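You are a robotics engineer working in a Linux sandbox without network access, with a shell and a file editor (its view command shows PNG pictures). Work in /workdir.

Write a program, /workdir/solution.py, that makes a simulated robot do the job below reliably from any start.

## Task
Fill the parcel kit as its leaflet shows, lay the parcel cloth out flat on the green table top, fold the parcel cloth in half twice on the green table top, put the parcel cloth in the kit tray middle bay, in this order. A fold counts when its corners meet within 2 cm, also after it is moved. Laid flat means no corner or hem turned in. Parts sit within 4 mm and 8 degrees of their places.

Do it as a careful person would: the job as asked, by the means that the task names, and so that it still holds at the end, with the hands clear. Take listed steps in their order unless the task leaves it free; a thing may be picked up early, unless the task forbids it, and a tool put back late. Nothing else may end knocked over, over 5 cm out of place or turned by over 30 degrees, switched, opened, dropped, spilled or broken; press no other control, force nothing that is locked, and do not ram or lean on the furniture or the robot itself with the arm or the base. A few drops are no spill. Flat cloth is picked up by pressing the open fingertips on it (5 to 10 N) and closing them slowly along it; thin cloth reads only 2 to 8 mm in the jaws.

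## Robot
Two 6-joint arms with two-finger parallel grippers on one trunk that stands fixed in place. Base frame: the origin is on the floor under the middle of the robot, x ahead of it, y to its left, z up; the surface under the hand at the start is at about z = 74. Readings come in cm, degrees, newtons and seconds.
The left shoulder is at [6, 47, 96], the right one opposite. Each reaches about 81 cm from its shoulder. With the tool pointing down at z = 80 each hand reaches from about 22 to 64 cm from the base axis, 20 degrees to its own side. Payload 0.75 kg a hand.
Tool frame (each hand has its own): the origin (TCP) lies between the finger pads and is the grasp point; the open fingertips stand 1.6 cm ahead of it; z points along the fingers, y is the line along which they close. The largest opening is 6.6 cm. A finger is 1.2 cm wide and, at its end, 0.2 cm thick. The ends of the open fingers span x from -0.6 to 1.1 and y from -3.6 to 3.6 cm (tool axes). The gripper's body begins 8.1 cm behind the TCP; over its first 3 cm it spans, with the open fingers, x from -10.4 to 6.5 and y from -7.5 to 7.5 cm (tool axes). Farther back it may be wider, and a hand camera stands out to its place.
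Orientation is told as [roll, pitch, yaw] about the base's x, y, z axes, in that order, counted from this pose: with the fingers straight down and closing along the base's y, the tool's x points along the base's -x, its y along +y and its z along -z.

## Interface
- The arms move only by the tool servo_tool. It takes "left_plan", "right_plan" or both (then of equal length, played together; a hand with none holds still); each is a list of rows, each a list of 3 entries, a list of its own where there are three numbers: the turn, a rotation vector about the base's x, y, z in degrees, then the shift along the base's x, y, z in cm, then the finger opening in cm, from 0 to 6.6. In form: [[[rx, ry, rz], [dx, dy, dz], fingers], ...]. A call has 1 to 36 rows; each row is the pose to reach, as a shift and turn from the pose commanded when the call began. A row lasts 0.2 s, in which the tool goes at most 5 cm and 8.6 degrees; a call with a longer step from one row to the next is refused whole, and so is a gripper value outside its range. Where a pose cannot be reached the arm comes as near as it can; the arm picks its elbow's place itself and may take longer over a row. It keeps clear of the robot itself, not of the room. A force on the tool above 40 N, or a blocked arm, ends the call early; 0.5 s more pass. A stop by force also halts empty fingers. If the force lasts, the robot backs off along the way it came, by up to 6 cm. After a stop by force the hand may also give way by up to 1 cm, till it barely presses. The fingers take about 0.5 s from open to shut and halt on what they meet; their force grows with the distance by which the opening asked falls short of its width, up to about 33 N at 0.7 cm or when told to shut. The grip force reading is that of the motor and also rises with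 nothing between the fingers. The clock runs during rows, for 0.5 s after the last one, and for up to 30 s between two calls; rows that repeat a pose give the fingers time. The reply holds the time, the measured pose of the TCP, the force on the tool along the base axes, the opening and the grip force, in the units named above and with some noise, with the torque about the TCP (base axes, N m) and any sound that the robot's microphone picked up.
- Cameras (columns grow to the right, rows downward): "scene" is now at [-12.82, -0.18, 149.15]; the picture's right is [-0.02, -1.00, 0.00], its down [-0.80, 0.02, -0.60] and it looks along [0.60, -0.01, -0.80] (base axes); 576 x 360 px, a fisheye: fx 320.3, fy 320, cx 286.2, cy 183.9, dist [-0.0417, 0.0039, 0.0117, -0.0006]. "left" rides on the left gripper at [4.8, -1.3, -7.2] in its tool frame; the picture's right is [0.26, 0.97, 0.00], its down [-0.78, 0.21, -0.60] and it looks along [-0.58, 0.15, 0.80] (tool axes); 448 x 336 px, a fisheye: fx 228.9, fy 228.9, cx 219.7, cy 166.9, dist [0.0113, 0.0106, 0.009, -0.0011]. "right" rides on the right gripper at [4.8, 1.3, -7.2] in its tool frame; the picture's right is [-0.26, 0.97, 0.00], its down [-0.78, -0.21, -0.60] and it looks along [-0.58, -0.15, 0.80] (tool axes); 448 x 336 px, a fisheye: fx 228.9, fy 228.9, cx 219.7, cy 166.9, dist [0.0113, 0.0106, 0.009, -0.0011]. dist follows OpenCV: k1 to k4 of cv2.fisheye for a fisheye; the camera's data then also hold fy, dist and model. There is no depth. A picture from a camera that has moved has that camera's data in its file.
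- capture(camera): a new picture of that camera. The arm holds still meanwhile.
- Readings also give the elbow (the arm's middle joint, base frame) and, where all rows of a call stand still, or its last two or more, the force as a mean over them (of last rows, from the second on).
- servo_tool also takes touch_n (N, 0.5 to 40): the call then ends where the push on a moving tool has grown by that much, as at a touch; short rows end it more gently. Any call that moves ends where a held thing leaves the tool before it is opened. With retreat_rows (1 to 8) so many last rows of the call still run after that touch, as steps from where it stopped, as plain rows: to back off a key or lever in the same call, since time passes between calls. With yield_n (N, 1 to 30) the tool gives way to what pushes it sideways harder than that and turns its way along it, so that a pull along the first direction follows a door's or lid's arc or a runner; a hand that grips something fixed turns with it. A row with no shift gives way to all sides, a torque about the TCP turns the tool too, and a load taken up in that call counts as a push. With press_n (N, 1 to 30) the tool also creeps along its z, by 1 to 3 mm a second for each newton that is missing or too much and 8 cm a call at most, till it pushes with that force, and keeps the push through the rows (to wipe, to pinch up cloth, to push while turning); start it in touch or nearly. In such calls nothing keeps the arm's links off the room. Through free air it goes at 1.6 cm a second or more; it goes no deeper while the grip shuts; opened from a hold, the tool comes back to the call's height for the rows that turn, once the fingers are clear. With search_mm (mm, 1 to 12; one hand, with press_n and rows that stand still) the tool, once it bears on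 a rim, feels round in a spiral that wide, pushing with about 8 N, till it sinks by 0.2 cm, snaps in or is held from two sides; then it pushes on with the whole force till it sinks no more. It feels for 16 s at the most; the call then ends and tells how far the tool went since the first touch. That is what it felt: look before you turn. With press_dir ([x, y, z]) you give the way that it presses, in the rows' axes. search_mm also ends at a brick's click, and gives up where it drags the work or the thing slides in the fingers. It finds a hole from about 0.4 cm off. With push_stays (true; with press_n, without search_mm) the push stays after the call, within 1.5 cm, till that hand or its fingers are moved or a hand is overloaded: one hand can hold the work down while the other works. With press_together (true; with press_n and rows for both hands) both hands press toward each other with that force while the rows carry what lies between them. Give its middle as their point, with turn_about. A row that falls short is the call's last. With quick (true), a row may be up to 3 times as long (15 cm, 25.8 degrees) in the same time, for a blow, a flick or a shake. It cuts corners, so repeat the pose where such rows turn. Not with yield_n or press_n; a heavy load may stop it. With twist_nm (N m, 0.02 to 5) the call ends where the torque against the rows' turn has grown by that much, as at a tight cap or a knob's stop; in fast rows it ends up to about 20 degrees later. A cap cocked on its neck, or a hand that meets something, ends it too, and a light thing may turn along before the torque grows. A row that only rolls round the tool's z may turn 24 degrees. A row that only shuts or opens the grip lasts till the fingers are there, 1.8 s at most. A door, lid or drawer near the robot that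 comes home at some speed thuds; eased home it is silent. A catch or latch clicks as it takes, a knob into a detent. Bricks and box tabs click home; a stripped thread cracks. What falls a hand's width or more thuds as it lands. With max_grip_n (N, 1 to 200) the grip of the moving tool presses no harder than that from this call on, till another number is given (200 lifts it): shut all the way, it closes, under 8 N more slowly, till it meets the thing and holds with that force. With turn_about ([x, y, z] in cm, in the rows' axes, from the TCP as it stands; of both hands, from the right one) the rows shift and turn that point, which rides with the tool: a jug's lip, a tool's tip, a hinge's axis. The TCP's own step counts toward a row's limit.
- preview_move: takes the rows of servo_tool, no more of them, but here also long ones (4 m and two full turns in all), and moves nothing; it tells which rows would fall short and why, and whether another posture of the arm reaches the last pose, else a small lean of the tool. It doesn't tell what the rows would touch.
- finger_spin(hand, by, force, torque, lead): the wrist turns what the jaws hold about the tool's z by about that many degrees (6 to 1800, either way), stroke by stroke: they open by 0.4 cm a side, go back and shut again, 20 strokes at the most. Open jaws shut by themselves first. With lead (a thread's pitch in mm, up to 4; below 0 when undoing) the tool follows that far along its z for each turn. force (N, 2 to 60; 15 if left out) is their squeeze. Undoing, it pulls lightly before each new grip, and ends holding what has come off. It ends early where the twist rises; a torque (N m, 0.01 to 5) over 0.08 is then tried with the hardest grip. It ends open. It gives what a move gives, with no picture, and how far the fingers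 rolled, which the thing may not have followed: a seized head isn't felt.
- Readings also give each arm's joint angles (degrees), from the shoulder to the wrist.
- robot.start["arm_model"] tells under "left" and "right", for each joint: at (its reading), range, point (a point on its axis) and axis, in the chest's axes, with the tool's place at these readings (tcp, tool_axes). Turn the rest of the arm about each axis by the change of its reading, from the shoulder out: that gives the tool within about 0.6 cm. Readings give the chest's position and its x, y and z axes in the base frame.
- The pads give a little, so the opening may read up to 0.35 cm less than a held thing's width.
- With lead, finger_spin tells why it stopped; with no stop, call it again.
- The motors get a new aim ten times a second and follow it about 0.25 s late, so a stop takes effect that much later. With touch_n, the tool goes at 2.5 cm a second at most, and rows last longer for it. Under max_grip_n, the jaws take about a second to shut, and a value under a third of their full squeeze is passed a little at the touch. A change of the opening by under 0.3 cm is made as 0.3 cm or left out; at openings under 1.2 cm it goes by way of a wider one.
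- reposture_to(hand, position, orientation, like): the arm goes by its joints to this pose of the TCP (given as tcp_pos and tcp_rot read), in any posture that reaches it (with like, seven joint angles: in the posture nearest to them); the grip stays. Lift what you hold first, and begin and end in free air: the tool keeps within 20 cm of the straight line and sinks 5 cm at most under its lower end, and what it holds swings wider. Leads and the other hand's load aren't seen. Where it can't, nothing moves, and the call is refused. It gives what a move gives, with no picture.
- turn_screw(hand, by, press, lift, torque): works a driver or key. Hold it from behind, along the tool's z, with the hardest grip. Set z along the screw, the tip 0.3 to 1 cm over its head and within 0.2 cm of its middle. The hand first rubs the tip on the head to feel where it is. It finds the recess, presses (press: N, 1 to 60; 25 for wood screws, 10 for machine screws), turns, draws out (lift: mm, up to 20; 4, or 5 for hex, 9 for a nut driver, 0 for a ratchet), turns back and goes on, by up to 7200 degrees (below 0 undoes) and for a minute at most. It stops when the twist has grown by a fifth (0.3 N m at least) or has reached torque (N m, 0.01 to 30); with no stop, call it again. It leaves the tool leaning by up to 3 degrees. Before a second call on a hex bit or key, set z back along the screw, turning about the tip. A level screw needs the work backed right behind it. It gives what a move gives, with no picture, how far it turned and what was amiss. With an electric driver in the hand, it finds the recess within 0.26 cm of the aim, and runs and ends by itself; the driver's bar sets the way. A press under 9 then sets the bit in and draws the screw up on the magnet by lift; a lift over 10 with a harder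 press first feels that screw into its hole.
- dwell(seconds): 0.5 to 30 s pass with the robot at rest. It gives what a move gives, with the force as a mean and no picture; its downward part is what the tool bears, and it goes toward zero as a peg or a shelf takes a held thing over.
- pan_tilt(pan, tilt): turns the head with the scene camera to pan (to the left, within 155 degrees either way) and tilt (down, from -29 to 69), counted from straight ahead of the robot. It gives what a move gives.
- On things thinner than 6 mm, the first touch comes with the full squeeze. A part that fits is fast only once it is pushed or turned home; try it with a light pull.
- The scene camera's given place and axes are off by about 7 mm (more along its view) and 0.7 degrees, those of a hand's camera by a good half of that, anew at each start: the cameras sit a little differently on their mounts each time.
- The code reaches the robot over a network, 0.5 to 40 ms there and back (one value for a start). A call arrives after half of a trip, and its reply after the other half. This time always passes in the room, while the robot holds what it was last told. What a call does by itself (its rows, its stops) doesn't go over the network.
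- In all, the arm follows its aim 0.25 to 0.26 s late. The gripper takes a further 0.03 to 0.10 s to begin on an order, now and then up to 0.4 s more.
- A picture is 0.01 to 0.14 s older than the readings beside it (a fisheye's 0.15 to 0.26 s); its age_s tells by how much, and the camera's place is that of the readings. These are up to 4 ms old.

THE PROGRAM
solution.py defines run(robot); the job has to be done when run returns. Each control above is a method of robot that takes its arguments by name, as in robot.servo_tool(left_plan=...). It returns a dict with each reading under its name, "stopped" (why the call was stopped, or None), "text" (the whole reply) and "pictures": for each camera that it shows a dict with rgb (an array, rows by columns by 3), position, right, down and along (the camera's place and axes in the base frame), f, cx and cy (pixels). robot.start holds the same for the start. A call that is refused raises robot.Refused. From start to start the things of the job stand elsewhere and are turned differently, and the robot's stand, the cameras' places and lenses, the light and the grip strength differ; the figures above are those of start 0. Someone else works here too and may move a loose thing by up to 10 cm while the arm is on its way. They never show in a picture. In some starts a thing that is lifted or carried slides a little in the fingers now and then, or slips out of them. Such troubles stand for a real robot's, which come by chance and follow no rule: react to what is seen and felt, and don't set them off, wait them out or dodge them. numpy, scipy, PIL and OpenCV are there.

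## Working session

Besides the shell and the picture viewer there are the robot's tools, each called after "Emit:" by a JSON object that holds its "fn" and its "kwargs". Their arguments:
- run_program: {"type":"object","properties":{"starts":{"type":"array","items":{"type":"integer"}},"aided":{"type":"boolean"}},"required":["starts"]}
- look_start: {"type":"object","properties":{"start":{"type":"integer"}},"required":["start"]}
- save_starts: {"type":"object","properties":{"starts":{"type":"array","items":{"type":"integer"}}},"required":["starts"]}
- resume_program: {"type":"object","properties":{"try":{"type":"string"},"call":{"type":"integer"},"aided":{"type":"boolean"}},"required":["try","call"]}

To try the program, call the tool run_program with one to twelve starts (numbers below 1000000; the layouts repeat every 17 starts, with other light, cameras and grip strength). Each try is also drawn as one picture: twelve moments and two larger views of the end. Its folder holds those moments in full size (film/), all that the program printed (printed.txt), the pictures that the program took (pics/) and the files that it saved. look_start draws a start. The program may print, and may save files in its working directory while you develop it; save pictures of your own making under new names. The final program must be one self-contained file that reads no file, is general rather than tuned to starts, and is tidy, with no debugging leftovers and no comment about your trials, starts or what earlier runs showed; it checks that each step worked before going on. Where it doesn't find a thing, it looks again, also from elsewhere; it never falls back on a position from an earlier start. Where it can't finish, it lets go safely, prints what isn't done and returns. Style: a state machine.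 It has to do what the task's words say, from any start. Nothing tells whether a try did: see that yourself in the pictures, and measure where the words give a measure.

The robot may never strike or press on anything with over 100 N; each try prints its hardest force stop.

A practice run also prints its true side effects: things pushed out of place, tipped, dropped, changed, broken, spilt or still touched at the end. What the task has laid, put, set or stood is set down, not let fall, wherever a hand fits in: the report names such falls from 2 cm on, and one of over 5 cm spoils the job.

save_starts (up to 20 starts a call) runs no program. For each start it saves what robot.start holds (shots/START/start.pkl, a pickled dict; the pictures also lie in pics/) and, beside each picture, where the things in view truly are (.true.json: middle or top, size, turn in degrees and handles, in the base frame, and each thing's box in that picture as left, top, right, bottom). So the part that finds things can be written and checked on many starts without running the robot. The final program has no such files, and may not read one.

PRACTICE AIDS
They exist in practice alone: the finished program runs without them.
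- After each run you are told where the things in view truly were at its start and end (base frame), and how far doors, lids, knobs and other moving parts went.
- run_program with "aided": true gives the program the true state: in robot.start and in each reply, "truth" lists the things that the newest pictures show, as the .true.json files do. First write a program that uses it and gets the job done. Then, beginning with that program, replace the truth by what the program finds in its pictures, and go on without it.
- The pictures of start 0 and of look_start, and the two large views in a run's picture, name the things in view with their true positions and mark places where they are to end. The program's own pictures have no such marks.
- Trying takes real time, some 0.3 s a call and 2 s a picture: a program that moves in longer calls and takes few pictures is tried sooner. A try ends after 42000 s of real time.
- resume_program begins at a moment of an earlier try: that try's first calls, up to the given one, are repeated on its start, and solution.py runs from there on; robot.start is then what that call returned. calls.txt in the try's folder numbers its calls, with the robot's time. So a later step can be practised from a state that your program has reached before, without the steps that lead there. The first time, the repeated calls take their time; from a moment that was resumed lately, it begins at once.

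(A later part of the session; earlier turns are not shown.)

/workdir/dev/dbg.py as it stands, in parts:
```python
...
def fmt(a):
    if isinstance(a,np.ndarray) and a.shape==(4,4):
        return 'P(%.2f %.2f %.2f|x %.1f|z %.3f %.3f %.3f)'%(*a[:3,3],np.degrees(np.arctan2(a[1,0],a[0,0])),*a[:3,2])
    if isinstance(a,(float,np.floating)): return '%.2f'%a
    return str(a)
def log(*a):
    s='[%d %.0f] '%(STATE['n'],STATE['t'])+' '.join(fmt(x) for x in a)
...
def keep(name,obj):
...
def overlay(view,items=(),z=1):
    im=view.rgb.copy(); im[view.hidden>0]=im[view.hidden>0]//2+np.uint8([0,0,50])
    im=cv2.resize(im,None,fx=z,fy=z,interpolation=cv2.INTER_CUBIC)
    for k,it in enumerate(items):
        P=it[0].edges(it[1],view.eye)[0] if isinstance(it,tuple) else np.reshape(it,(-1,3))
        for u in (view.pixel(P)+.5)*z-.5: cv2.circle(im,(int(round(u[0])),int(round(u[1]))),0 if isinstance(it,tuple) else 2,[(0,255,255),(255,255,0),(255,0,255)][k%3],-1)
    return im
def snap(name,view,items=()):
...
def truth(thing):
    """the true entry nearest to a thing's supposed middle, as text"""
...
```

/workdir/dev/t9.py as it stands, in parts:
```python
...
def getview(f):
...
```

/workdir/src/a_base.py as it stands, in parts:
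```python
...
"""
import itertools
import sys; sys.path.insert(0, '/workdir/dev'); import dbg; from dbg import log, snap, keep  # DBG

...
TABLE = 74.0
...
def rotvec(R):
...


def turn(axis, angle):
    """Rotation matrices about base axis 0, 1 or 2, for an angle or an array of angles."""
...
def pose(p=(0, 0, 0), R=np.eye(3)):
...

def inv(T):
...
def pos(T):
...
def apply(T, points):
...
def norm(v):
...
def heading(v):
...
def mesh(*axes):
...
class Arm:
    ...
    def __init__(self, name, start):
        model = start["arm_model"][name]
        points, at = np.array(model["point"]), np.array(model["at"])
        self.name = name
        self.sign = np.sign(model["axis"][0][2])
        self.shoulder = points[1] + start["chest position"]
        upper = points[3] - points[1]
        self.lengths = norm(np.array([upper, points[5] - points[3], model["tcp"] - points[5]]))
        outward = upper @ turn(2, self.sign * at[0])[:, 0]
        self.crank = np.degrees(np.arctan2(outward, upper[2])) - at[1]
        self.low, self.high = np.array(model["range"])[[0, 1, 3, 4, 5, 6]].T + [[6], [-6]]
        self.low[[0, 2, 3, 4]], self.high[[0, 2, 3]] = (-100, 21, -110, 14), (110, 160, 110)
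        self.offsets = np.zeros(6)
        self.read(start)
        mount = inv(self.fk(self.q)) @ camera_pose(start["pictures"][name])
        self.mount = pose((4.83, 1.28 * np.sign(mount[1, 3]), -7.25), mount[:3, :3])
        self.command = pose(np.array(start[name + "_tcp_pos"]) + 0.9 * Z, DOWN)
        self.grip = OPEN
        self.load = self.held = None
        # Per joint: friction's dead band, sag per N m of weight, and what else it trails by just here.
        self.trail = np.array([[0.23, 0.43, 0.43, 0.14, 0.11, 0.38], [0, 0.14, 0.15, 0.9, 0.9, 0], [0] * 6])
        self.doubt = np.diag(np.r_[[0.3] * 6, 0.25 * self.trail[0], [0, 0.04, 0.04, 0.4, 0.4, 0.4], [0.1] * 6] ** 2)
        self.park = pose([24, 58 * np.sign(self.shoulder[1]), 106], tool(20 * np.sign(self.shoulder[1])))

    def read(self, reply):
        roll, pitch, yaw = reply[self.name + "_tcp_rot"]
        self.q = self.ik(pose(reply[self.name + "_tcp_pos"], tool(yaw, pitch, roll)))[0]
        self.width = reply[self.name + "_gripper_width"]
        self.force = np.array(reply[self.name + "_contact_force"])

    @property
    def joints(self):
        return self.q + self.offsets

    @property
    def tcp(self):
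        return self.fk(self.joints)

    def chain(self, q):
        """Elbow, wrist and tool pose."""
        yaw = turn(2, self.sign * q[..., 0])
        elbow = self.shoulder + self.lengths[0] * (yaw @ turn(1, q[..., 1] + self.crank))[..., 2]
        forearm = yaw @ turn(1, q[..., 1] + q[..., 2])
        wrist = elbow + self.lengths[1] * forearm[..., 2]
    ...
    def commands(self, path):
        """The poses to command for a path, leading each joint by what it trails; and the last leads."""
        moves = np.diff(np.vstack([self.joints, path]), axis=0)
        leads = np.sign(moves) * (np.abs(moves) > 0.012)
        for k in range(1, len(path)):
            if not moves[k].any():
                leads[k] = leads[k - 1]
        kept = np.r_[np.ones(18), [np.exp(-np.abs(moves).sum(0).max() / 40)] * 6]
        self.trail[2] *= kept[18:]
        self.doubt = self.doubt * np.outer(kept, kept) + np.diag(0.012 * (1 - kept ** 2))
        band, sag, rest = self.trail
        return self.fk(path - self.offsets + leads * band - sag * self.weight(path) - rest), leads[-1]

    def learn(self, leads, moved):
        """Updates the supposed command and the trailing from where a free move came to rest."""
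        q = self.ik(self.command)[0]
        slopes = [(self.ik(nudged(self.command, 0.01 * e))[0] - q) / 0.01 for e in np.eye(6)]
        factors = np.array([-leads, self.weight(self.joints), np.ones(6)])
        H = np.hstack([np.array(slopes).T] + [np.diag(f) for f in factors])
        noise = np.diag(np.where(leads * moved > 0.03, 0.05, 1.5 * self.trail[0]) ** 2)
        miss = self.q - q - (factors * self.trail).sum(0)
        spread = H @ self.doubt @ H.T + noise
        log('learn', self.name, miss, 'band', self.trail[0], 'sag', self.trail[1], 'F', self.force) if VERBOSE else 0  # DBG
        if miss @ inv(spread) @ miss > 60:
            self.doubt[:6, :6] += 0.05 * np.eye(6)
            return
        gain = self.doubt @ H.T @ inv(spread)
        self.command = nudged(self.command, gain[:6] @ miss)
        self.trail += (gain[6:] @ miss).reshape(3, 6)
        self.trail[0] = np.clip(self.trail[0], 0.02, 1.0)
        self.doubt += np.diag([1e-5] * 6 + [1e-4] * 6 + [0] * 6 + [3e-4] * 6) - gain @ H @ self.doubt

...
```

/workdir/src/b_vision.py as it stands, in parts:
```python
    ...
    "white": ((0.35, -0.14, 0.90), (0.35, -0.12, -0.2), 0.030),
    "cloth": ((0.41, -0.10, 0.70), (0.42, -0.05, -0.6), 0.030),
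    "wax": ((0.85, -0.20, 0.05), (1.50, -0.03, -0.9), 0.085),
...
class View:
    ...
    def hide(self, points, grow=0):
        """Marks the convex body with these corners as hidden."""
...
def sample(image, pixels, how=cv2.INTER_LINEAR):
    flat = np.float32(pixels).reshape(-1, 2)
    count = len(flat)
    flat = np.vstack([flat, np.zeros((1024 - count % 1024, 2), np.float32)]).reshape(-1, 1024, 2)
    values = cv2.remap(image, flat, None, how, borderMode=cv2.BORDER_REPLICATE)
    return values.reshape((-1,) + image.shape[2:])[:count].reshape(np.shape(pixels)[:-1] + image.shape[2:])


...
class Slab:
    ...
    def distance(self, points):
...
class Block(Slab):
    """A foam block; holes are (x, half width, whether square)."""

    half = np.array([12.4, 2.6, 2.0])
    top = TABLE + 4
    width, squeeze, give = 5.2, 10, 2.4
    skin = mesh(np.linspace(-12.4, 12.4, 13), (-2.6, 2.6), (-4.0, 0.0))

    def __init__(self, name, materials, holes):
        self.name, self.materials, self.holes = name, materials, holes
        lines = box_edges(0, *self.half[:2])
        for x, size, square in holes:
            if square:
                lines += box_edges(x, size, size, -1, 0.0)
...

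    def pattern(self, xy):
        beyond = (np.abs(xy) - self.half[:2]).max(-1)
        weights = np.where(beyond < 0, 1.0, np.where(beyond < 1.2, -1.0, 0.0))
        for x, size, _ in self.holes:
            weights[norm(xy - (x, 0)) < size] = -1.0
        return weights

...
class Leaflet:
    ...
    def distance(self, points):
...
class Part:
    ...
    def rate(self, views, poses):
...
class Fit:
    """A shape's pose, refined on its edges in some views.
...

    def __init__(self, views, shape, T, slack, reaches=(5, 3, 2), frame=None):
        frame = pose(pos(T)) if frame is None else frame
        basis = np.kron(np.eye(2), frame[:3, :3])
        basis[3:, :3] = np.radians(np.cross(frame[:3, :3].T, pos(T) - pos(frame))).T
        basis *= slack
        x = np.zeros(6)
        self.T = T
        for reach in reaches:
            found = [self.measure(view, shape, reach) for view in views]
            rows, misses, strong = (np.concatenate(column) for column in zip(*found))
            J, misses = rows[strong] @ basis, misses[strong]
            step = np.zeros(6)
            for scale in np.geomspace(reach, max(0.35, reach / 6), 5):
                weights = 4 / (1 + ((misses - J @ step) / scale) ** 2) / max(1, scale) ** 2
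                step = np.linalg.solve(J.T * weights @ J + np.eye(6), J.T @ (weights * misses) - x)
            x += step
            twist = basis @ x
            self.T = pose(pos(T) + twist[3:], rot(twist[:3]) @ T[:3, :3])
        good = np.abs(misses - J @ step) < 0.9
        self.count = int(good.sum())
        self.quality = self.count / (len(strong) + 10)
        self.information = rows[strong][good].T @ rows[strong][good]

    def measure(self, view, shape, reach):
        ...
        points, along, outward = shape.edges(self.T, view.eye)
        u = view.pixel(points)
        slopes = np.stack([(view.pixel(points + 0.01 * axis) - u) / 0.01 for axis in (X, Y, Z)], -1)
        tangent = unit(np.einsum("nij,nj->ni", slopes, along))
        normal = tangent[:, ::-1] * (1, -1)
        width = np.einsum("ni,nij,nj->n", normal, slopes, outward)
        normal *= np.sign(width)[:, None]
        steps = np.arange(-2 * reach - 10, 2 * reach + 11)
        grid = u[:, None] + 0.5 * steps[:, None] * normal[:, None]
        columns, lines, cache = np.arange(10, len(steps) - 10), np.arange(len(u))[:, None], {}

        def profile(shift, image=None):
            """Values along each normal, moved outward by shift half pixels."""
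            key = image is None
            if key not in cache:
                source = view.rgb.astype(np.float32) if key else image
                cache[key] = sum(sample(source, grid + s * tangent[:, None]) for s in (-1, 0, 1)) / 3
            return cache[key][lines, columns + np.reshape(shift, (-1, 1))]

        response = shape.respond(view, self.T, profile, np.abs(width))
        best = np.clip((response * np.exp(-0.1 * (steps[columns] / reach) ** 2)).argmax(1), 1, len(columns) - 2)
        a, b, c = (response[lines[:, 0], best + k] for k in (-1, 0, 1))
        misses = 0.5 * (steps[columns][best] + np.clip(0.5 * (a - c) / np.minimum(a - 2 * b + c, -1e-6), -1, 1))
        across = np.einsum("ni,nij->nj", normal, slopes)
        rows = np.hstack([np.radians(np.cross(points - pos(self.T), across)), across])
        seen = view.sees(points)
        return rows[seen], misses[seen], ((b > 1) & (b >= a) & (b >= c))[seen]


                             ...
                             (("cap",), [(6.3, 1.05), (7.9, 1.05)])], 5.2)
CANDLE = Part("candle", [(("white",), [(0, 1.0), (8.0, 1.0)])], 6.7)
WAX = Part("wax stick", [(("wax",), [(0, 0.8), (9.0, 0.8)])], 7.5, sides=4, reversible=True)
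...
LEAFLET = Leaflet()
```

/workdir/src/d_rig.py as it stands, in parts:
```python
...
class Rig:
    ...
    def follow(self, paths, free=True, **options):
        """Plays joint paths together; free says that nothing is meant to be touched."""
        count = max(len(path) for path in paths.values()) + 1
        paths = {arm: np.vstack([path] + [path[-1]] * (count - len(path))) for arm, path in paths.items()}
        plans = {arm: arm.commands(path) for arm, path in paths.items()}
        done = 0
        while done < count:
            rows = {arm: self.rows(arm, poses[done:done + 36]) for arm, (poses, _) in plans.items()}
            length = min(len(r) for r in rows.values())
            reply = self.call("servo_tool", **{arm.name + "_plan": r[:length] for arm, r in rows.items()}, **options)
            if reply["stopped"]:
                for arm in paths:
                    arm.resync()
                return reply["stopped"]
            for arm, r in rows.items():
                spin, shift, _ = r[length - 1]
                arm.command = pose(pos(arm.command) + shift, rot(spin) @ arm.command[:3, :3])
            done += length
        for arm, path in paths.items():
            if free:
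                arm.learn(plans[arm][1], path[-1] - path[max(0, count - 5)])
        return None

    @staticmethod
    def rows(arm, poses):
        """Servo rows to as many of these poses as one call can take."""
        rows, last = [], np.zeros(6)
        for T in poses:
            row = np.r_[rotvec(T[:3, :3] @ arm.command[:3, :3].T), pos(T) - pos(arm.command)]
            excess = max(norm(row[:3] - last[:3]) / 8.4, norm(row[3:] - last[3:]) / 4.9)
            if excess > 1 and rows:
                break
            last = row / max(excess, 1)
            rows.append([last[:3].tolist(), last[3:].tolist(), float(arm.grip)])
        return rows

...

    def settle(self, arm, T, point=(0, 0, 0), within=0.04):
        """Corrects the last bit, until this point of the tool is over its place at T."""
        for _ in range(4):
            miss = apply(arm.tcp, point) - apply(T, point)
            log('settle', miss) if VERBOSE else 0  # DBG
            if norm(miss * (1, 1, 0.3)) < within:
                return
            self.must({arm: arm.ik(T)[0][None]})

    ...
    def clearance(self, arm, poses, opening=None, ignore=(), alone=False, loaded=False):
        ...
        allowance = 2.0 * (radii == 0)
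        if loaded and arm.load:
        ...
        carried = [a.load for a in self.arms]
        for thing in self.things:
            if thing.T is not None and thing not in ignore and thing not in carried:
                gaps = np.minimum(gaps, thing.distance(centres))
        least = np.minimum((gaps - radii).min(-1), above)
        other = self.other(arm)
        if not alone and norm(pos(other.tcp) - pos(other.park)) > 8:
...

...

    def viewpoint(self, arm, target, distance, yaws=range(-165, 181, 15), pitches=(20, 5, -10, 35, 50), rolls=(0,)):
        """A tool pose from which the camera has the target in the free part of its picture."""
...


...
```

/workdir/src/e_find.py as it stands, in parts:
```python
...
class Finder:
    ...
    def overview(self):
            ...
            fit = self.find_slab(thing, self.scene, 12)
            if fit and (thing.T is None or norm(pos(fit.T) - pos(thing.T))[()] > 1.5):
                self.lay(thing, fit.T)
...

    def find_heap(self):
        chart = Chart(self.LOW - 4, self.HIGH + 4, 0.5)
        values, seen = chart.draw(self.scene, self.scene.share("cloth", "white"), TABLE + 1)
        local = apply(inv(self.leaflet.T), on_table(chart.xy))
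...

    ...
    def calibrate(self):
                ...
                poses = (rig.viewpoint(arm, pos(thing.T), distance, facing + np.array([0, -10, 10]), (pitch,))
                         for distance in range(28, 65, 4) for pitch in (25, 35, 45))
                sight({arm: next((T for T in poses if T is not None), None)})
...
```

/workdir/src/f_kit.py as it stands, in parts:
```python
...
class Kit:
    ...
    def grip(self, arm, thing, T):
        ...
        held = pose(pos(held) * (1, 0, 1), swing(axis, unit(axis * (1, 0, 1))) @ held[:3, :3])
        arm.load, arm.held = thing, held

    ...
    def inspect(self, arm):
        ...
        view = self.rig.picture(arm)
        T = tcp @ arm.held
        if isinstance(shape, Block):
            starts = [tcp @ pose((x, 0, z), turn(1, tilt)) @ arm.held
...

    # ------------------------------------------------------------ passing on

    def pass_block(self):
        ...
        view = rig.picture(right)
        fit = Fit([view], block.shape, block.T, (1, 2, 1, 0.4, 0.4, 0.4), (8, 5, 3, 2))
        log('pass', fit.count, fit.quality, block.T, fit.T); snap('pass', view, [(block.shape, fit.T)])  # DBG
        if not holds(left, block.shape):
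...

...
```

```bash
cd /workdir && python3 - <<'E'
p='/workdir/src/b_vision.py';s=open(p).read()
s=s.replace('''    "cloth": (''','''    "tinted": ((0.34, -0.05, 0.45), (0.28, 0.08, -0.35), 0.032),
    "cloth": (''').replace('[(("white",), [(0, 1.0)','[(("white", "tinted"), [(0, 1.0)')
s=s.replace('''    def pattern(self, xy):
        beyond = (np.abs(xy) - self.half[:2]).max(-1)
        weights =''','''    def squashed(self, width):
        """The block as it looks between fingers that read this width."""
        block, share = copy.copy(self), min(1.0, (width + 0.12) / self.width)
        block.lines, block.skin = self.lines * np.tile((1, share, 1), 3), self.skin * (1, share, 1)
        return block

    def pattern(self, xy):
        beyond = (np.abs(xy) - self.half[:2]).max(-1)
        weights =''')
s=s.replace("5.2, 10, 2.4","5.2, 7, 2.2")
s=s.replace("reaches=(5, 3, 2), frame=None):","reaches=(5, 3, 2), frame=None, trust=4.0):").replace("weights = 4 / (1 +","weights = trust / (1 +")
s=s.replace('''        grid = u[:, None] + 0.5 * steps[:, None] * normal[:, None]
''','''        zoom = np.maximum(1, view.lens[0] / norm(points - view.eye) / 15)
        normal, tangent = normal * zoom[:, None], tangent * zoom[:, None]
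        grid = u[:, None] + 0.5 * steps[:, None] * normal[:, None]
''').replace("profile, np.abs(width))","profile, np.abs(width) / zoom)").replace('''np.einsum("ni,nij->nj", normal, slopes)
''','''np.einsum("ni,nij->nj", normal, slopes) / zoom[:, None] ** 2
''')
open(p,'w').write(s)
p='/workdir/src/a_base.py';s=open(p).read()
s=s.replace("import itertools\n","import copy\nimport itertools\n")
s=s.replace('''        self.load = self.held = None
''','''        self.load = self.held = self.taken = None
        self.leads = np.zeros(6)
''')
s=s.replace('''        kept = np.r_[np.ones(18), [np.exp(-np.abs(moves).sum(0).max() / 40)] * 6]
        self.trail[2] *= kept[18:]
        self.doubt = self.doubt * np.outer(kept, kept) + np.diag(0.012 * (1 - kept ** 2))
''','''        if np.abs(moves).sum(0).max() < 1:
            leads *= np.where(leads * self.leads < 0, 0.65, 1)
        self.leads = leads[-1]
        share = np.exp(-np.abs(moves).sum(0).max() / 40)
        kept = np.r_[np.ones(18), [share] * 6]
        self.trail[2] *= share
        self.doubt = self.doubt * np.outer(kept, kept) + (1 - share ** 2) * np.diag(
            np.r_[np.zeros(6), 0.15 * self.trail[0], np.zeros(6), [0.11] * 6] ** 2)
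''').replace('''leading each joint by what it trails; and the last leads."""''','''leading each joint by what it trails."""''').replace(" - rest), leads[-1]"," - rest)")
s=s.replace('''    def learn(self, leads, moved):''','''    def learn(self, moved):''').replace("np.array([-leads, self.weight","np.array([-np.sign(self.leads), self.weight").replace("np.where(leads * moved > 0.03, 0.05,","np.where((self.leads * moved > 0.03) & (np.abs(self.leads) == 1), 0.05,")
open(p,'w').write(s)
p='/workdir/src/d_rig.py';s=open(p).read()
s=s.replace("for arm, (poses, _) in plans.items()","for arm, poses in plans.items()")
s=s.replace("arm.learn(plans[arm][1], path[-1] - path[max(0, count - 5)])","arm.learn(path[-1] - (path[-4] if count > 3 else starts[arm]))")
s=s.replace('''        done = 0
''','''        starts, done = {arm: arm.joints for arm in paths}, 0
''').replace("within=0.04","within=0.06").replace("pitches=(20, 5, -10, 35, 50)","pitches=(15, 0, 30, -15, -30, -45)")
s=s.replace('''        for thing in self.things:
            if thing.T is not None and thing not in ignore and thing not in carried:
                gaps = np.minimum(gaps, thing.distance(centres))
''','''        for thing in self.things:
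            if thing.T is not None and thing not in ignore and thing not in carried:
                near = centres[..., 2] - radii < thing.top + 4
                gaps[near] = np.minimum(gaps[near], thing.distance(centres[near]))
''')
s=s.replace('''    @property
    def standing(self):''','''    @property
    def top(self):
        return TABLE + (27 if self.shape is LEAFLET else 10)

    @property
    def standing(self):''')
open(p,'w').write(s)
p='/workdir/src/e_find.py';s=open(p).read()
s=s.replace("for pitch in (25, 35, 45))","for pitch in (-20, -32, -44))")
s=s.replace('''    @staticmethod
    def lay(thing, T):
        top = thing.shape.top if not thing.placed else thing.T[2, 3]
        thing.T = pose([*pos(T)[:2], top], turn(2, heading(T[:, 0])))
''','''    def lay(self, thing, T):
        """Notes the level place of the tray or a block; what sits in it goes along."""
        top = thing.shape.top if not thing.placed else thing.T[2, 3]
        before, thing.T = thing.T, pose([*pos(T)[:2], top], turn(2, heading(T[:, 0])))
        if thing is self.tray and before is not None:
            for other in self.rig.things:
                if other.placed:
                    other.T = thing.T @ inv(before) @ other.T
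''').replace("pos(thing.T))[()] > 1.5","pos(thing.T)) > 1.5").replace('self.scene.share("cloth", "white")','self.scene.share("cloth", "white", "tinted")')
open(p,'w').write(s)
p='/workdir/src/f_kit.py';s=open(p).read()
s=s.replace("arm.load, arm.held = thing, held","arm.load, arm.held, arm.taken = thing, held, held")
a=s.index("        T = tcp @ arm.held\n");b=s.index("    # ------------------------------------------------------------ passing on")
s=s[:a]+'''        T = tcp @ arm.taken
        if isinstance(shape, Block):
            shape = shape.squashed(arm.width)
            starts = [tcp @ pose((x, 0, z), turn(1, tilt)) @ arm.taken
                      for x, z, tilt in ((0, 0, 0), (0, 0.6, 0), (0, 0, 6), (0, 0, -6), (0.7, 0, 0), (-0.7, 0, 0))]
            firm, loose = (1, 1, 1, 0.2, 0.1, 0.1), (2, 4, 1.5, 0.5, 0.15, 0.4)
        else:
            x, z, tilt = mesh(np.linspace(-0.6, 0.6, 9), np.linspace(-0.5, 1.5, 9), np.linspace(-24, 24, 13)).T
            poses = tcp @ pose(np.c_[x, 0 * x, z], turn(1, tilt)) @ arm.taken
            scores = shape.rate([view], poses) - 0.03 * (np.abs(x) + np.abs(z) + np.abs(tilt) / 15)
            starts = [T, tcp @ arm.held] + [poses[k] for k in np.argsort(-scores)[:2]]
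            firm, loose = (0.5, 0.7, 0.01, 0.1, 0.06, 0.05), (0.7, 4, 0.01, 0.25, 0.08, 0.5)
        fit = Fit([view], shape, T, firm, (5, 3, 2), tcp, 1.0)
        slipped = max((Fit([view], shape, start, loose, (8, 5, 3, 2), tcp) for start in starts), key=lambda f: f.count)
        log('inspect', shape.name, [(f.count, round(f.quality, 2), (pos(f.T) - pos(T)) @ tcp[:3, :3], rotvec(f.T[:3, :3] @ T[:3, :3].T) @ tcp[:3, :3]) for f in (fit, slipped)])  # DBG
        if slipped.quality > max(0.35, fit.quality + 0.13):
            fit, arm.taken = slipped, inv(tcp) @ slipped.T
        if fit.quality > 0.25:
            arm.held = inv(tcp) @ fit.T
        thing.T = tcp @ arm.held
        log('   held', fit is slipped, dbg.truth(thing))  # DBG
        snap('inspect', view, [(shape, T), (shape, thing.T)]); keep('inspect%04d' % dbg.STATE['n'], (view.rgb, view.lens, view.frame, view.hidden, view.reference, tcp, T, shape.name, arm.width))  # DBG
        view.hide(apply(thing.T, shape.skin), 5)
        return view

'''+s[b:]
s=s.replace("fit = Fit([view], block.shape, block.T, (1, 2, 1, 0.4, 0.4, 0.4), (8, 5, 3, 2))","fit = Fit([view], block.shape.squashed(left.width), block.T, (1, 1, 1, 0.3, 0.3, 0.2), (8, 5, 3, 2), trust=1.0)")
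s=s.replace("snap('pass', view, [(block.shape, fit.T)])","snap('pass', view, [(block.shape.squashed(left.width), fit.T)])")
open(p,'w').write(s)
p='/workdir/dev/dbg.py';s=open(p).read()
s=s.replace("cv2.circle(im,(int(round(u[0])),int(round(u[1]))),0 if isinstance(it,tuple) else 2,","cv2.circle(im,(int(round(u[0])),int(round(u[1]))),1 if isinstance(it,tuple) else 2,")
s=s.replace("    return str(a)\n","    if isinstance(a,(list,tuple)): return '('+' '.join(fmt(x) for x in a)+')'\n    return str(a)\n")
open(p,'w').write(s)
p='/workdir/src/b_vision.py';s=open(p).read()
s=s.replace('''    count = len(flat)
''','''    count = len(flat)
''')
open(p,'w').write(s)
E
python3 dev/build.py dev; cat > dev/t10.py <<'E'
from t9 import *
for n in (33,35,45,58,60,71):
    v,tcp,T,sh,w=getview('/workdir/runs/007_start0/keep/inspect%04d.pkl'%n);print(n,w)
    for ch in (0,.04,.08,.12):
        s=Block(sh.name,sh.materials,[(x,r+ch,q) for x,r,q in sh.holes]).squashed(w)
        f=Fit([v],s,T,(2,3,1.5,.4,.2,.3),(8,5,3,2),tcp);print('   ',ch,f.count,round(f.quality,2),(pos(f.T)-pos(T))@tcp[:3,:3],rotvec(T[:3,:3].T@f.T[:3,:3]))
E
cd dev; python3 t10.py
```

```text
33 3.66
    0 56 0.57 [-0.02  0.    0.32] [ 0.12 -1.3  -0.2 ]
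    0.04 54 0.55 [-0.05  0.03  0.42] [ 0.14 -1.94 -0.32]
    0.08 53 0.52 [-0.08  0.05  0.47] [ 0.12 -2.16 -0.48]
    0.12 48 0.47 [-0.11  0.02  0.42] [ 1.   -1.64 -0.23]
35 3.66
    0 44 0.45 [-0.03 -0.01  0.37] [-0.01 -1.58  0.05]
    0.04 43 0.43 [-0.07  0.04  0.37] [-1.57 -2.23 -0.38]
    0.08 38 0.38 [-0.09  0.08  0.52] [-0.54 -3.56 -0.97]
    0.12 38 0.37 [-0.12  0.15  0.74] [ 0.62 -5.38 -1.67]
45 3.4
    0 40 0.38 [-0.18  0.07 -0.31] [ 0.86 -1.01  0.75]
    0.04 44 0.4 [-0.1   0.07 -0.38] [-0.54 -0.56  0.74]
    0.08 51 0.46 [-0.11  0.05 -0.33] [-0.23 -0.75  0.6 ]
    0.12 52 0.45 [-0.17  0.02 -0.19] [ 0.96 -1.72  0.28]
58 3.66
    0 44 0.31 [-0.06 -0.01  0.11] [-0.64  0.12  0.19]
    0.04 47 0.33 [-0.08  0.01  0.09] [-1.75 -0.17 -0.01]
    0.08 45 0.31 [-0.11  0.01  0.08] [-1.8  -0.34 -0.01]
    0.12 34 0.23 [-0.15 -0.    0.05] [-1.1  -0.07  0.07]
60 3.66
    0 46 0.32 [-0.06  0.    0.15] [-0.79 -0.49  0.12]
    0.04 48 0.33 [-0.09 -0.01  0.07] [-0.96 -0.06  0.18]
    0.08 47 0.32 [-0.11  0.    0.09] [-1.5  -0.46  0.08]
    0.12 46 0.31 [-0.16  0.01  0.04] [-2.03 -0.02  0.07]
71 3.4
    0 48 0.47 [ 0.17  0.08 -0.25] [ 2.   -0.58 -0.09]
    0.04 41 0.39 [ 0.21  0.08 -0.32] [ 0.07 -0.76 -0.25]
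    0.08 45 0.44 [ 0.22  0.08 -0.34] [-1.14 -0.37 -0.24]
    0.12 39 0.38 [ 0.25  0.1  -0.39] [-0.58 -1.77 -0.57]
```

```bash
cd /workdir && wc -l src/*.py dev/*.py && cat src/a_base.py
```

```text
   300 src/a_base.py
   528 src/b_vision.py
    58 src/c_calib.py
   235 src/d_rig.py
   211 src/e_find.py
   375 src/f_kit.py
    65 src/z_job.py
     8 dev/build.py
    27 dev/cal1.py
    32 dev/cal2.py
     6 dev/cal2g.py
    34 dev/cal3.py
    32 dev/cal4.py
    27 dev/cam.py
    30 dev/carve.py
    31 dev/col.py
    31 dev/d1.py
    71 dev/dbg.py
    90 dev/fit0.py
    24 dev/kin.py
  1772 dev/lib.py
     6 dev/m.py
    20 dev/t1.py
     6 dev/t10.py
    10 dev/t2.py
    40 dev/t3.py
    19 dev/t4.py
    21 dev/t5.py
    15 dev/t6.py
    13 dev/t7.py
    32 dev/t8.py
    19 dev/t9.py
  4188 total
"""Fills the parcel kit, then lays out, folds and stows the parcel cloth.

The job is a state machine (see Job.STATES). Lengths are cm, angles degrees,
poses 4 x 4 matrices in the base frame.
"""
import copy
import itertools
import sys; sys.path.insert(0, '/workdir/dev'); import dbg; from dbg import log, snap, keep  # DBG

import cv2
import numpy as np
from scipy.optimize import least_squares

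TABLE = 74.0
X, Y, Z = np.eye(3)
DOWN = np.diag([-1.0, 1.0, -1.0])
OPEN = 6.6
TIP = 1.6
VERBOSE = True  # DBG


class Retry(Exception):
    """A step did not work; its state may be entered again."""


# ---------------------------------------------------------------- geometry

def rot(vector):
    return cv2.Rodrigues(np.radians(np.asarray(vector, float)))[0]


def rotvec(R):
    axis = np.array([R[2, 1] - R[1, 2], R[0, 2] - R[2, 0], R[1, 0] - R[0, 1]]) / 2
    sine, cosine = np.linalg.norm(axis), (np.trace(R) - 1) / 2
    if sine < 1e-6 and cosine < 0:
        return np.degrees(cv2.Rodrigues(np.ascontiguousarray(R))[0].ravel())
    return axis / max(sine, 1e-12) * np.degrees(np.arctan2(sine, cosine))


def turn(axis, angle):
    """Rotation matrices about base axis 0, 1 or 2, for an angle or an array of angles."""
    a = np.radians(angle)
    i, j = (axis + 1) % 3, (axis + 2) % 3
    R = np.zeros(np.shape(a) + (3, 3))
    R[..., axis, axis] = 1
    R[..., i, i] = R[..., j, j] = np.cos(a)
    R[..., j, i] = np.sin(a)
    R[..., i, j] = -np.sin(a)
    return R


def pose(p=(0, 0, 0), R=np.eye(3)):
    p = np.asarray(p, float)
    T = np.zeros(np.broadcast_shapes(p.shape[:-1], R.shape[:-2]) + (4, 4))
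    T[..., :3, :3], T[..., :3, 3], T[..., 3, 3] = R, p, 1
    return T


def inv(T):
    return np.linalg.inv(T)


def pos(T):
    return T[..., :3, 3]


def apply(T, points):
    return np.asarray(points) @ np.swapaxes(T[..., :3, :3], -1, -2) + (
        pos(T) if T.ndim == 2 else pos(T)[..., None, :])


def shifted(T, by):
    return pose(pos(T) + by, T[..., :3, :3])


def norm(v):
    return np.linalg.norm(v, axis=-1)


def unit(v):
    return v / (norm(v)[..., None] + 1e-12)


def heading(v):
    return np.degrees(np.arctan2(v[..., 1], v[..., 0]))


def wrap(angle, period=360):
    return (angle + period / 2) % period - period / 2


def on_table(xy, height=0.0):
    xy = np.asarray(xy, float)[..., :2]
    return np.concatenate([xy, np.broadcast_to(TABLE + height, xy.shape[:-1])[..., None]], -1)


def tool(yaw, pitch=0.0, roll=0.0):
    """Tool orientation; a positive pitch raises the hand camera's side."""
    return turn(2, yaw) @ turn(1, pitch) @ turn(0, roll) @ DOWN


def swing(a, b):
    """The shortest rotation that takes direction a to direction b."""
    axis = np.cross(a, b)
    return rot(unit(axis) * np.degrees(np.arctan2(norm(axis), a @ b)))


def mesh(*axes):
    return np.stack(np.meshgrid(*axes, indexing="ij"), -1).reshape(-1, len(axes))


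def around(centre, radius, step):
    span = np.arange(-round(radius / step), round(radius / step) + 1) * step
    offsets = mesh(span, span)
    return np.asarray(centre)[:2] + offsets[norm(offsets) <= radius + 1e-6]


# ---------------------------------------------------------------- one arm

def finger_points(opening, depths):
    """Corners and mid-sides of both wedge-shaped fingers at these tool z."""
    points = []
    for z in depths:
        back = TIP - z
        low, high = max(-0.6 - 0.33 * back, -3.0), min(1.1 + 0.35 * back, 3.5)
        thick = min(0.2 + 0.42 * back, 3.8)
        points.append(mesh(np.linspace(low, high, 3 + int(back / 2)), opening / 2 + np.array([0, thick]), [z]))
    one = np.vstack(points)
    return one, one * [1, -1, 1]


class Arm:
    """Kinematics, shape, calibration and servo state of one arm."""

    BODY = np.array([[x, y, -9.2, 2.4] for x in (-1.3, 1.3) for y in (-5.6, -2.8, 0, 2.8, 5.6)]
                    + [[-8.6, 0, -11.3, 3.0], [-5.0, 0, -12.0, 1.8], [5.2, 0, -7.9, 2.0]]
                    + [[0, 0, z, 4.0] for z in (-13.5, -17.0, -20.5)])

    def __init__(self, name, start):
        model = start["arm_model"][name]
        points, at = np.array(model["point"]), np.array(model["at"])
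        self.name = name
        self.sign = np.sign(model["axis"][0][2])
        self.shoulder = points[1] + start["chest position"]
        upper = points[3] - points[1]
        self.lengths = norm(np.array([upper, points[5] - points[3], model["tcp"] - points[5]]))
        outward = upper @ turn(2, self.sign * at[0])[:, 0]
        self.crank = np.degrees(np.arctan2(outward, upper[2])) - at[1]
        self.low, self.high = np.array(model["range"])[[0, 1, 3, 4, 5, 6]].T + [[6], [-6]]
        self.low[[0, 2, 3, 4]], self.high[[0, 2, 3]] = (-100, 21, -110, 14), (110, 160, 110)
        self.offsets = np.zeros(6)
        self.read(start)
        mount = inv(self.fk(self.q)) @ camera_pose(start["pictures"][name])
        self.mount = pose((4.83, 1.28 * np.sign(mount[1, 3]), -7.25), mount[:3, :3])
        self.command = pose(np.array(start[name + "_tcp_pos"]) + 0.9 * Z, DOWN)
        self.grip = OPEN
        self.load = self.held = self.taken = None
        self.leads = np.zeros(6)
        # Per joint: friction's dead band, sag per N m of weight, and what else it trails by just here.
        self.trail = np.array([[0.23, 0.43, 0.43, 0.14, 0.11, 0.38], [0, 0.14, 0.15, 0.9, 0.9, 0], [0] * 6])
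        self.doubt = np.diag(np.r_[[0.3] * 6, 0.25 * self.trail[0], [0, 0.04, 0.04, 0.4, 0.4, 0.4], [0.1] * 6] ** 2)
        self.park = pose([24, 58 * np.sign(self.shoulder[1]), 106], tool(20 * np.sign(self.shoulder[1])))

    def read(self, reply):
        roll, pitch, yaw = reply[self.name + "_tcp_rot"]
        self.q = self.ik(pose(reply[self.name + "_tcp_pos"], tool(yaw, pitch, roll)))[0]
        self.width = reply[self.name + "_gripper_width"]
        self.force = np.array(reply[self.name + "_contact_force"])

    @property
    def joints(self):
        return self.q + self.offsets

    @property
    def tcp(self):
        return self.fk(self.joints)

    def chain(self, q):
        """Elbow, wrist and tool pose."""
        yaw = turn(2, self.sign * q[..., 0])
        elbow = self.shoulder + self.lengths[0] * (yaw @ turn(1, q[..., 1] + self.crank))[..., 2]
        forearm = yaw @ turn(1, q[..., 1] + q[..., 2])
        wrist = elbow + self.lengths[1] * forearm[..., 2]
        R = forearm @ turn(2, self.sign * q[..., 3]) @ turn(1, q[..., 4]) @ turn(2, self.sign * q[..., 5])
        return elbow, wrist, pose(wrist + self.lengths[2] * R[..., 2], R)

    def fk(self, q):
        return self.chain(q)[2]

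    def ik(self, T):
        """Joint angles, and how many degrees they keep from their limits (below 0: out of reach)."""
        upper, fore, hand = self.lengths
        wrist = pos(T) - hand * T[..., :3, 2] - self.shoulder
        cosine = (norm(wrist) ** 2 - upper ** 2 - fore ** 2) / (2 * upper * fore)
        bend = np.arccos(np.clip(cosine, -1, 1))
        lean = (np.arctan2(norm(wrist[..., :2]), wrist[..., 2])
                - np.arctan2(fore * np.sin(bend), upper + fore * np.cos(bend)))
        yaw, lean, bend = heading(wrist), np.degrees(lean), np.degrees(bend)
        M = np.swapaxes(turn(2, yaw) @ turn(1, lean + bend), -1, -2) @ T[..., :3, :3]
        q = np.stack([self.sign * yaw, lean - self.crank, bend + self.crank,
                      self.sign * heading(M[..., :, 2]),
                      np.degrees(np.arccos(np.clip(M[..., 2, 2], -1, 1))),
                      self.sign * np.degrees(np.arctan2(M[..., 2, 1], -M[..., 2, 0]))], -1)
        return q, np.minimum(q - self.low, self.high - q).min(-1)

    def balls(self, T, opening):
        """Centres and radii of balls that cover the arm with its tool at T."""
        fingers = np.vstack(finger_points(opening, (TIP, 0.7, -0.3, -1.5, -3.0, -4.5, -6.0)))
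        elbow, wrist, _ = self.chain(self.ik(T)[0])
        share = np.linspace(0, 1, 7)[:, None]
        links = [a[..., None, :] * (1 - share) + b[..., None, :] * share
                 for a, b in ((wrist, elbow), (elbow, (elbow + self.shoulder) / 2))]
        centres = np.concatenate([apply(T, np.vstack([fingers, self.BODY[:, :3]]))] + links, -2)
        return centres, np.r_[np.zeros(len(fingers)), self.BODY[:, 3], [4.0] * 14]

    def line(self, A, B, step=3.0):
        """Joint angles along the straight way from A to B, with gentle ends."""
        spin = rotvec(B[:3, :3] @ A[:3, :3].T)
        shares = eased(max(norm(pos(B) - pos(A)) / step, norm(spin) / min(6.5, 4 * step)))
        return self.ik(np.array([pose(pos(A) + s * (pos(B) - pos(A)), rot(s * spin) @ A[:3, :3]) for s in shares]))[0]

    def sweep(self, a, b):
        """Joint angles along the straight way from joint angles a to b."""
        T = self.fk(np.linspace(a, b, 13))
        spins = [norm(rotvec(R)) for R in T[1:, :3, :3] @ T[:-1, :3, :3].swapaxes(1, 2)]
        rows = 12 * max(norm(np.diff(pos(T), axis=0)).max() / 3.8, max(spins) / 6.5)
        return a + eased(rows)[:, None] * (b - a)

    def weight(self, q):
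        """The torque of the arm's weight on each joint."""
        elbow, wrist, T = self.chain(q)
        yaw = turn(2, self.sign * q[..., 0])
        forearm = yaw @ turn(1, q[..., 1] + q[..., 2])
        masses = (((self.shoulder + elbow) / 2, 0.8), ((elbow + wrist) / 2, 0.73), (wrist, 0.12),
                  (apply(T, [[-0.5, 0, -11]])[..., 0, :], 0.75))
        joints = ((yaw[..., 1], self.shoulder, 0), (yaw[..., 1], elbow, 1), (self.sign * forearm[..., 2], wrist, 3),
                  ((forearm @ turn(2, self.sign * q[..., 3]))[..., 1], wrist, 3), (self.sign * T[..., :3, 2], wrist, 3))
        torques = [sum(-0.0981 * mass * np.cross(axis, centre - point)[..., 2] for centre, mass in masses[first:])
                   for axis, point, first in joints]
        return np.stack([0 * torques[0]] + torques, -1)

    def commands(self, path):
        """The poses to command for a path, leading each joint by what it trails."""
        moves = np.diff(np.vstack([self.joints, path]), axis=0)
        leads = np.sign(moves) * (np.abs(moves) > 0.012)
        for k in range(1, len(path)):
            if not moves[k].any():
                leads[k] = leads[k - 1]
        if np.abs(moves).sum(0).max() < 1:
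            leads *= np.where(leads * self.leads < 0, 0.65, 1)
        self.leads = leads[-1]
        share = np.exp(-np.abs(moves).sum(0).max() / 40)
        kept = np.r_[np.ones(18), [share] * 6]
        self.trail[2] *= share
        self.doubt = self.doubt * np.outer(kept, kept) + (1 - share ** 2) * np.diag(
            np.r_[np.zeros(6), 0.15 * self.trail[0], np.zeros(6), [0.11] * 6] ** 2)
        band, sag, rest = self.trail
        return self.fk(path - self.offsets + leads * band - sag * self.weight(path) - rest)

    def learn(self, moved):
        """Updates the supposed command and the trailing from where a free move came to rest."""
        q = self.ik(self.command)[0]
        slopes = [(self.ik(nudged(self.command, 0.01 * e))[0] - q) / 0.01 for e in np.eye(6)]
        factors = np.array([-np.sign(self.leads), self.weight(self.joints), np.ones(6)])
        H = np.hstack([np.array(slopes).T] + [np.diag(f) for f in factors])
        noise = np.diag(np.where((self.leads * moved > 0.03) & (np.abs(self.leads) == 1), 0.05, 1.5 * self.trail[0]) ** 2)
        miss = self.q - q - (factors * self.trail).sum(0)
        spread = H @ self.doubt @ H.T + noise
        log('learn', self.name, miss, 'band', self.trail[0], 'sag', self.trail[1], 'F', self.force) if VERBOSE else 0  # DBG
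        if miss @ inv(spread) @ miss > 60:
            self.doubt[:6, :6] += 0.05 * np.eye(6)
            return
        gain = self.doubt @ H.T @ inv(spread)
        self.command = nudged(self.command, gain[:6] @ miss)
        self.trail += (gain[6:] @ miss).reshape(3, 6)
        self.trail[0] = np.clip(self.trail[0], 0.02, 1.0)
        self.doubt += np.diag([1e-5] * 6 + [1e-4] * 6 + [0] * 6 + [3e-4] * 6) - gain @ H @ self.doubt

    def resync(self):
        """After a stop the command is only known to be near the reading."""
        self.command = self.fk(self.q - self.trail[1] * self.weight(self.joints))
        self.doubt[:6], self.doubt[:, :6] = 0, 0
        self.doubt[:6, :6] = np.diag([1.5] * 3 + [0.8] * 3) ** 2


def nudged(T, by):
    return pose(pos(T) + by[3:], T[:3, :3] @ rot(by[:3]))


def eased(rows):
    """Shares of a way that takes so many rows at full speed, slower at both ends."""
    steps = np.r_[0.45, np.ones(int(np.ceil(max(rows - 1.2, 0)))), 0.55, 0.2]
    return np.cumsum(steps) / steps.sum()


def camera_pose(picture):
    u, _, v = np.linalg.svd(np.array([picture["right"], picture["down"], picture["along"]], float).T)
    return pose(picture["position"], u @ v)
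```

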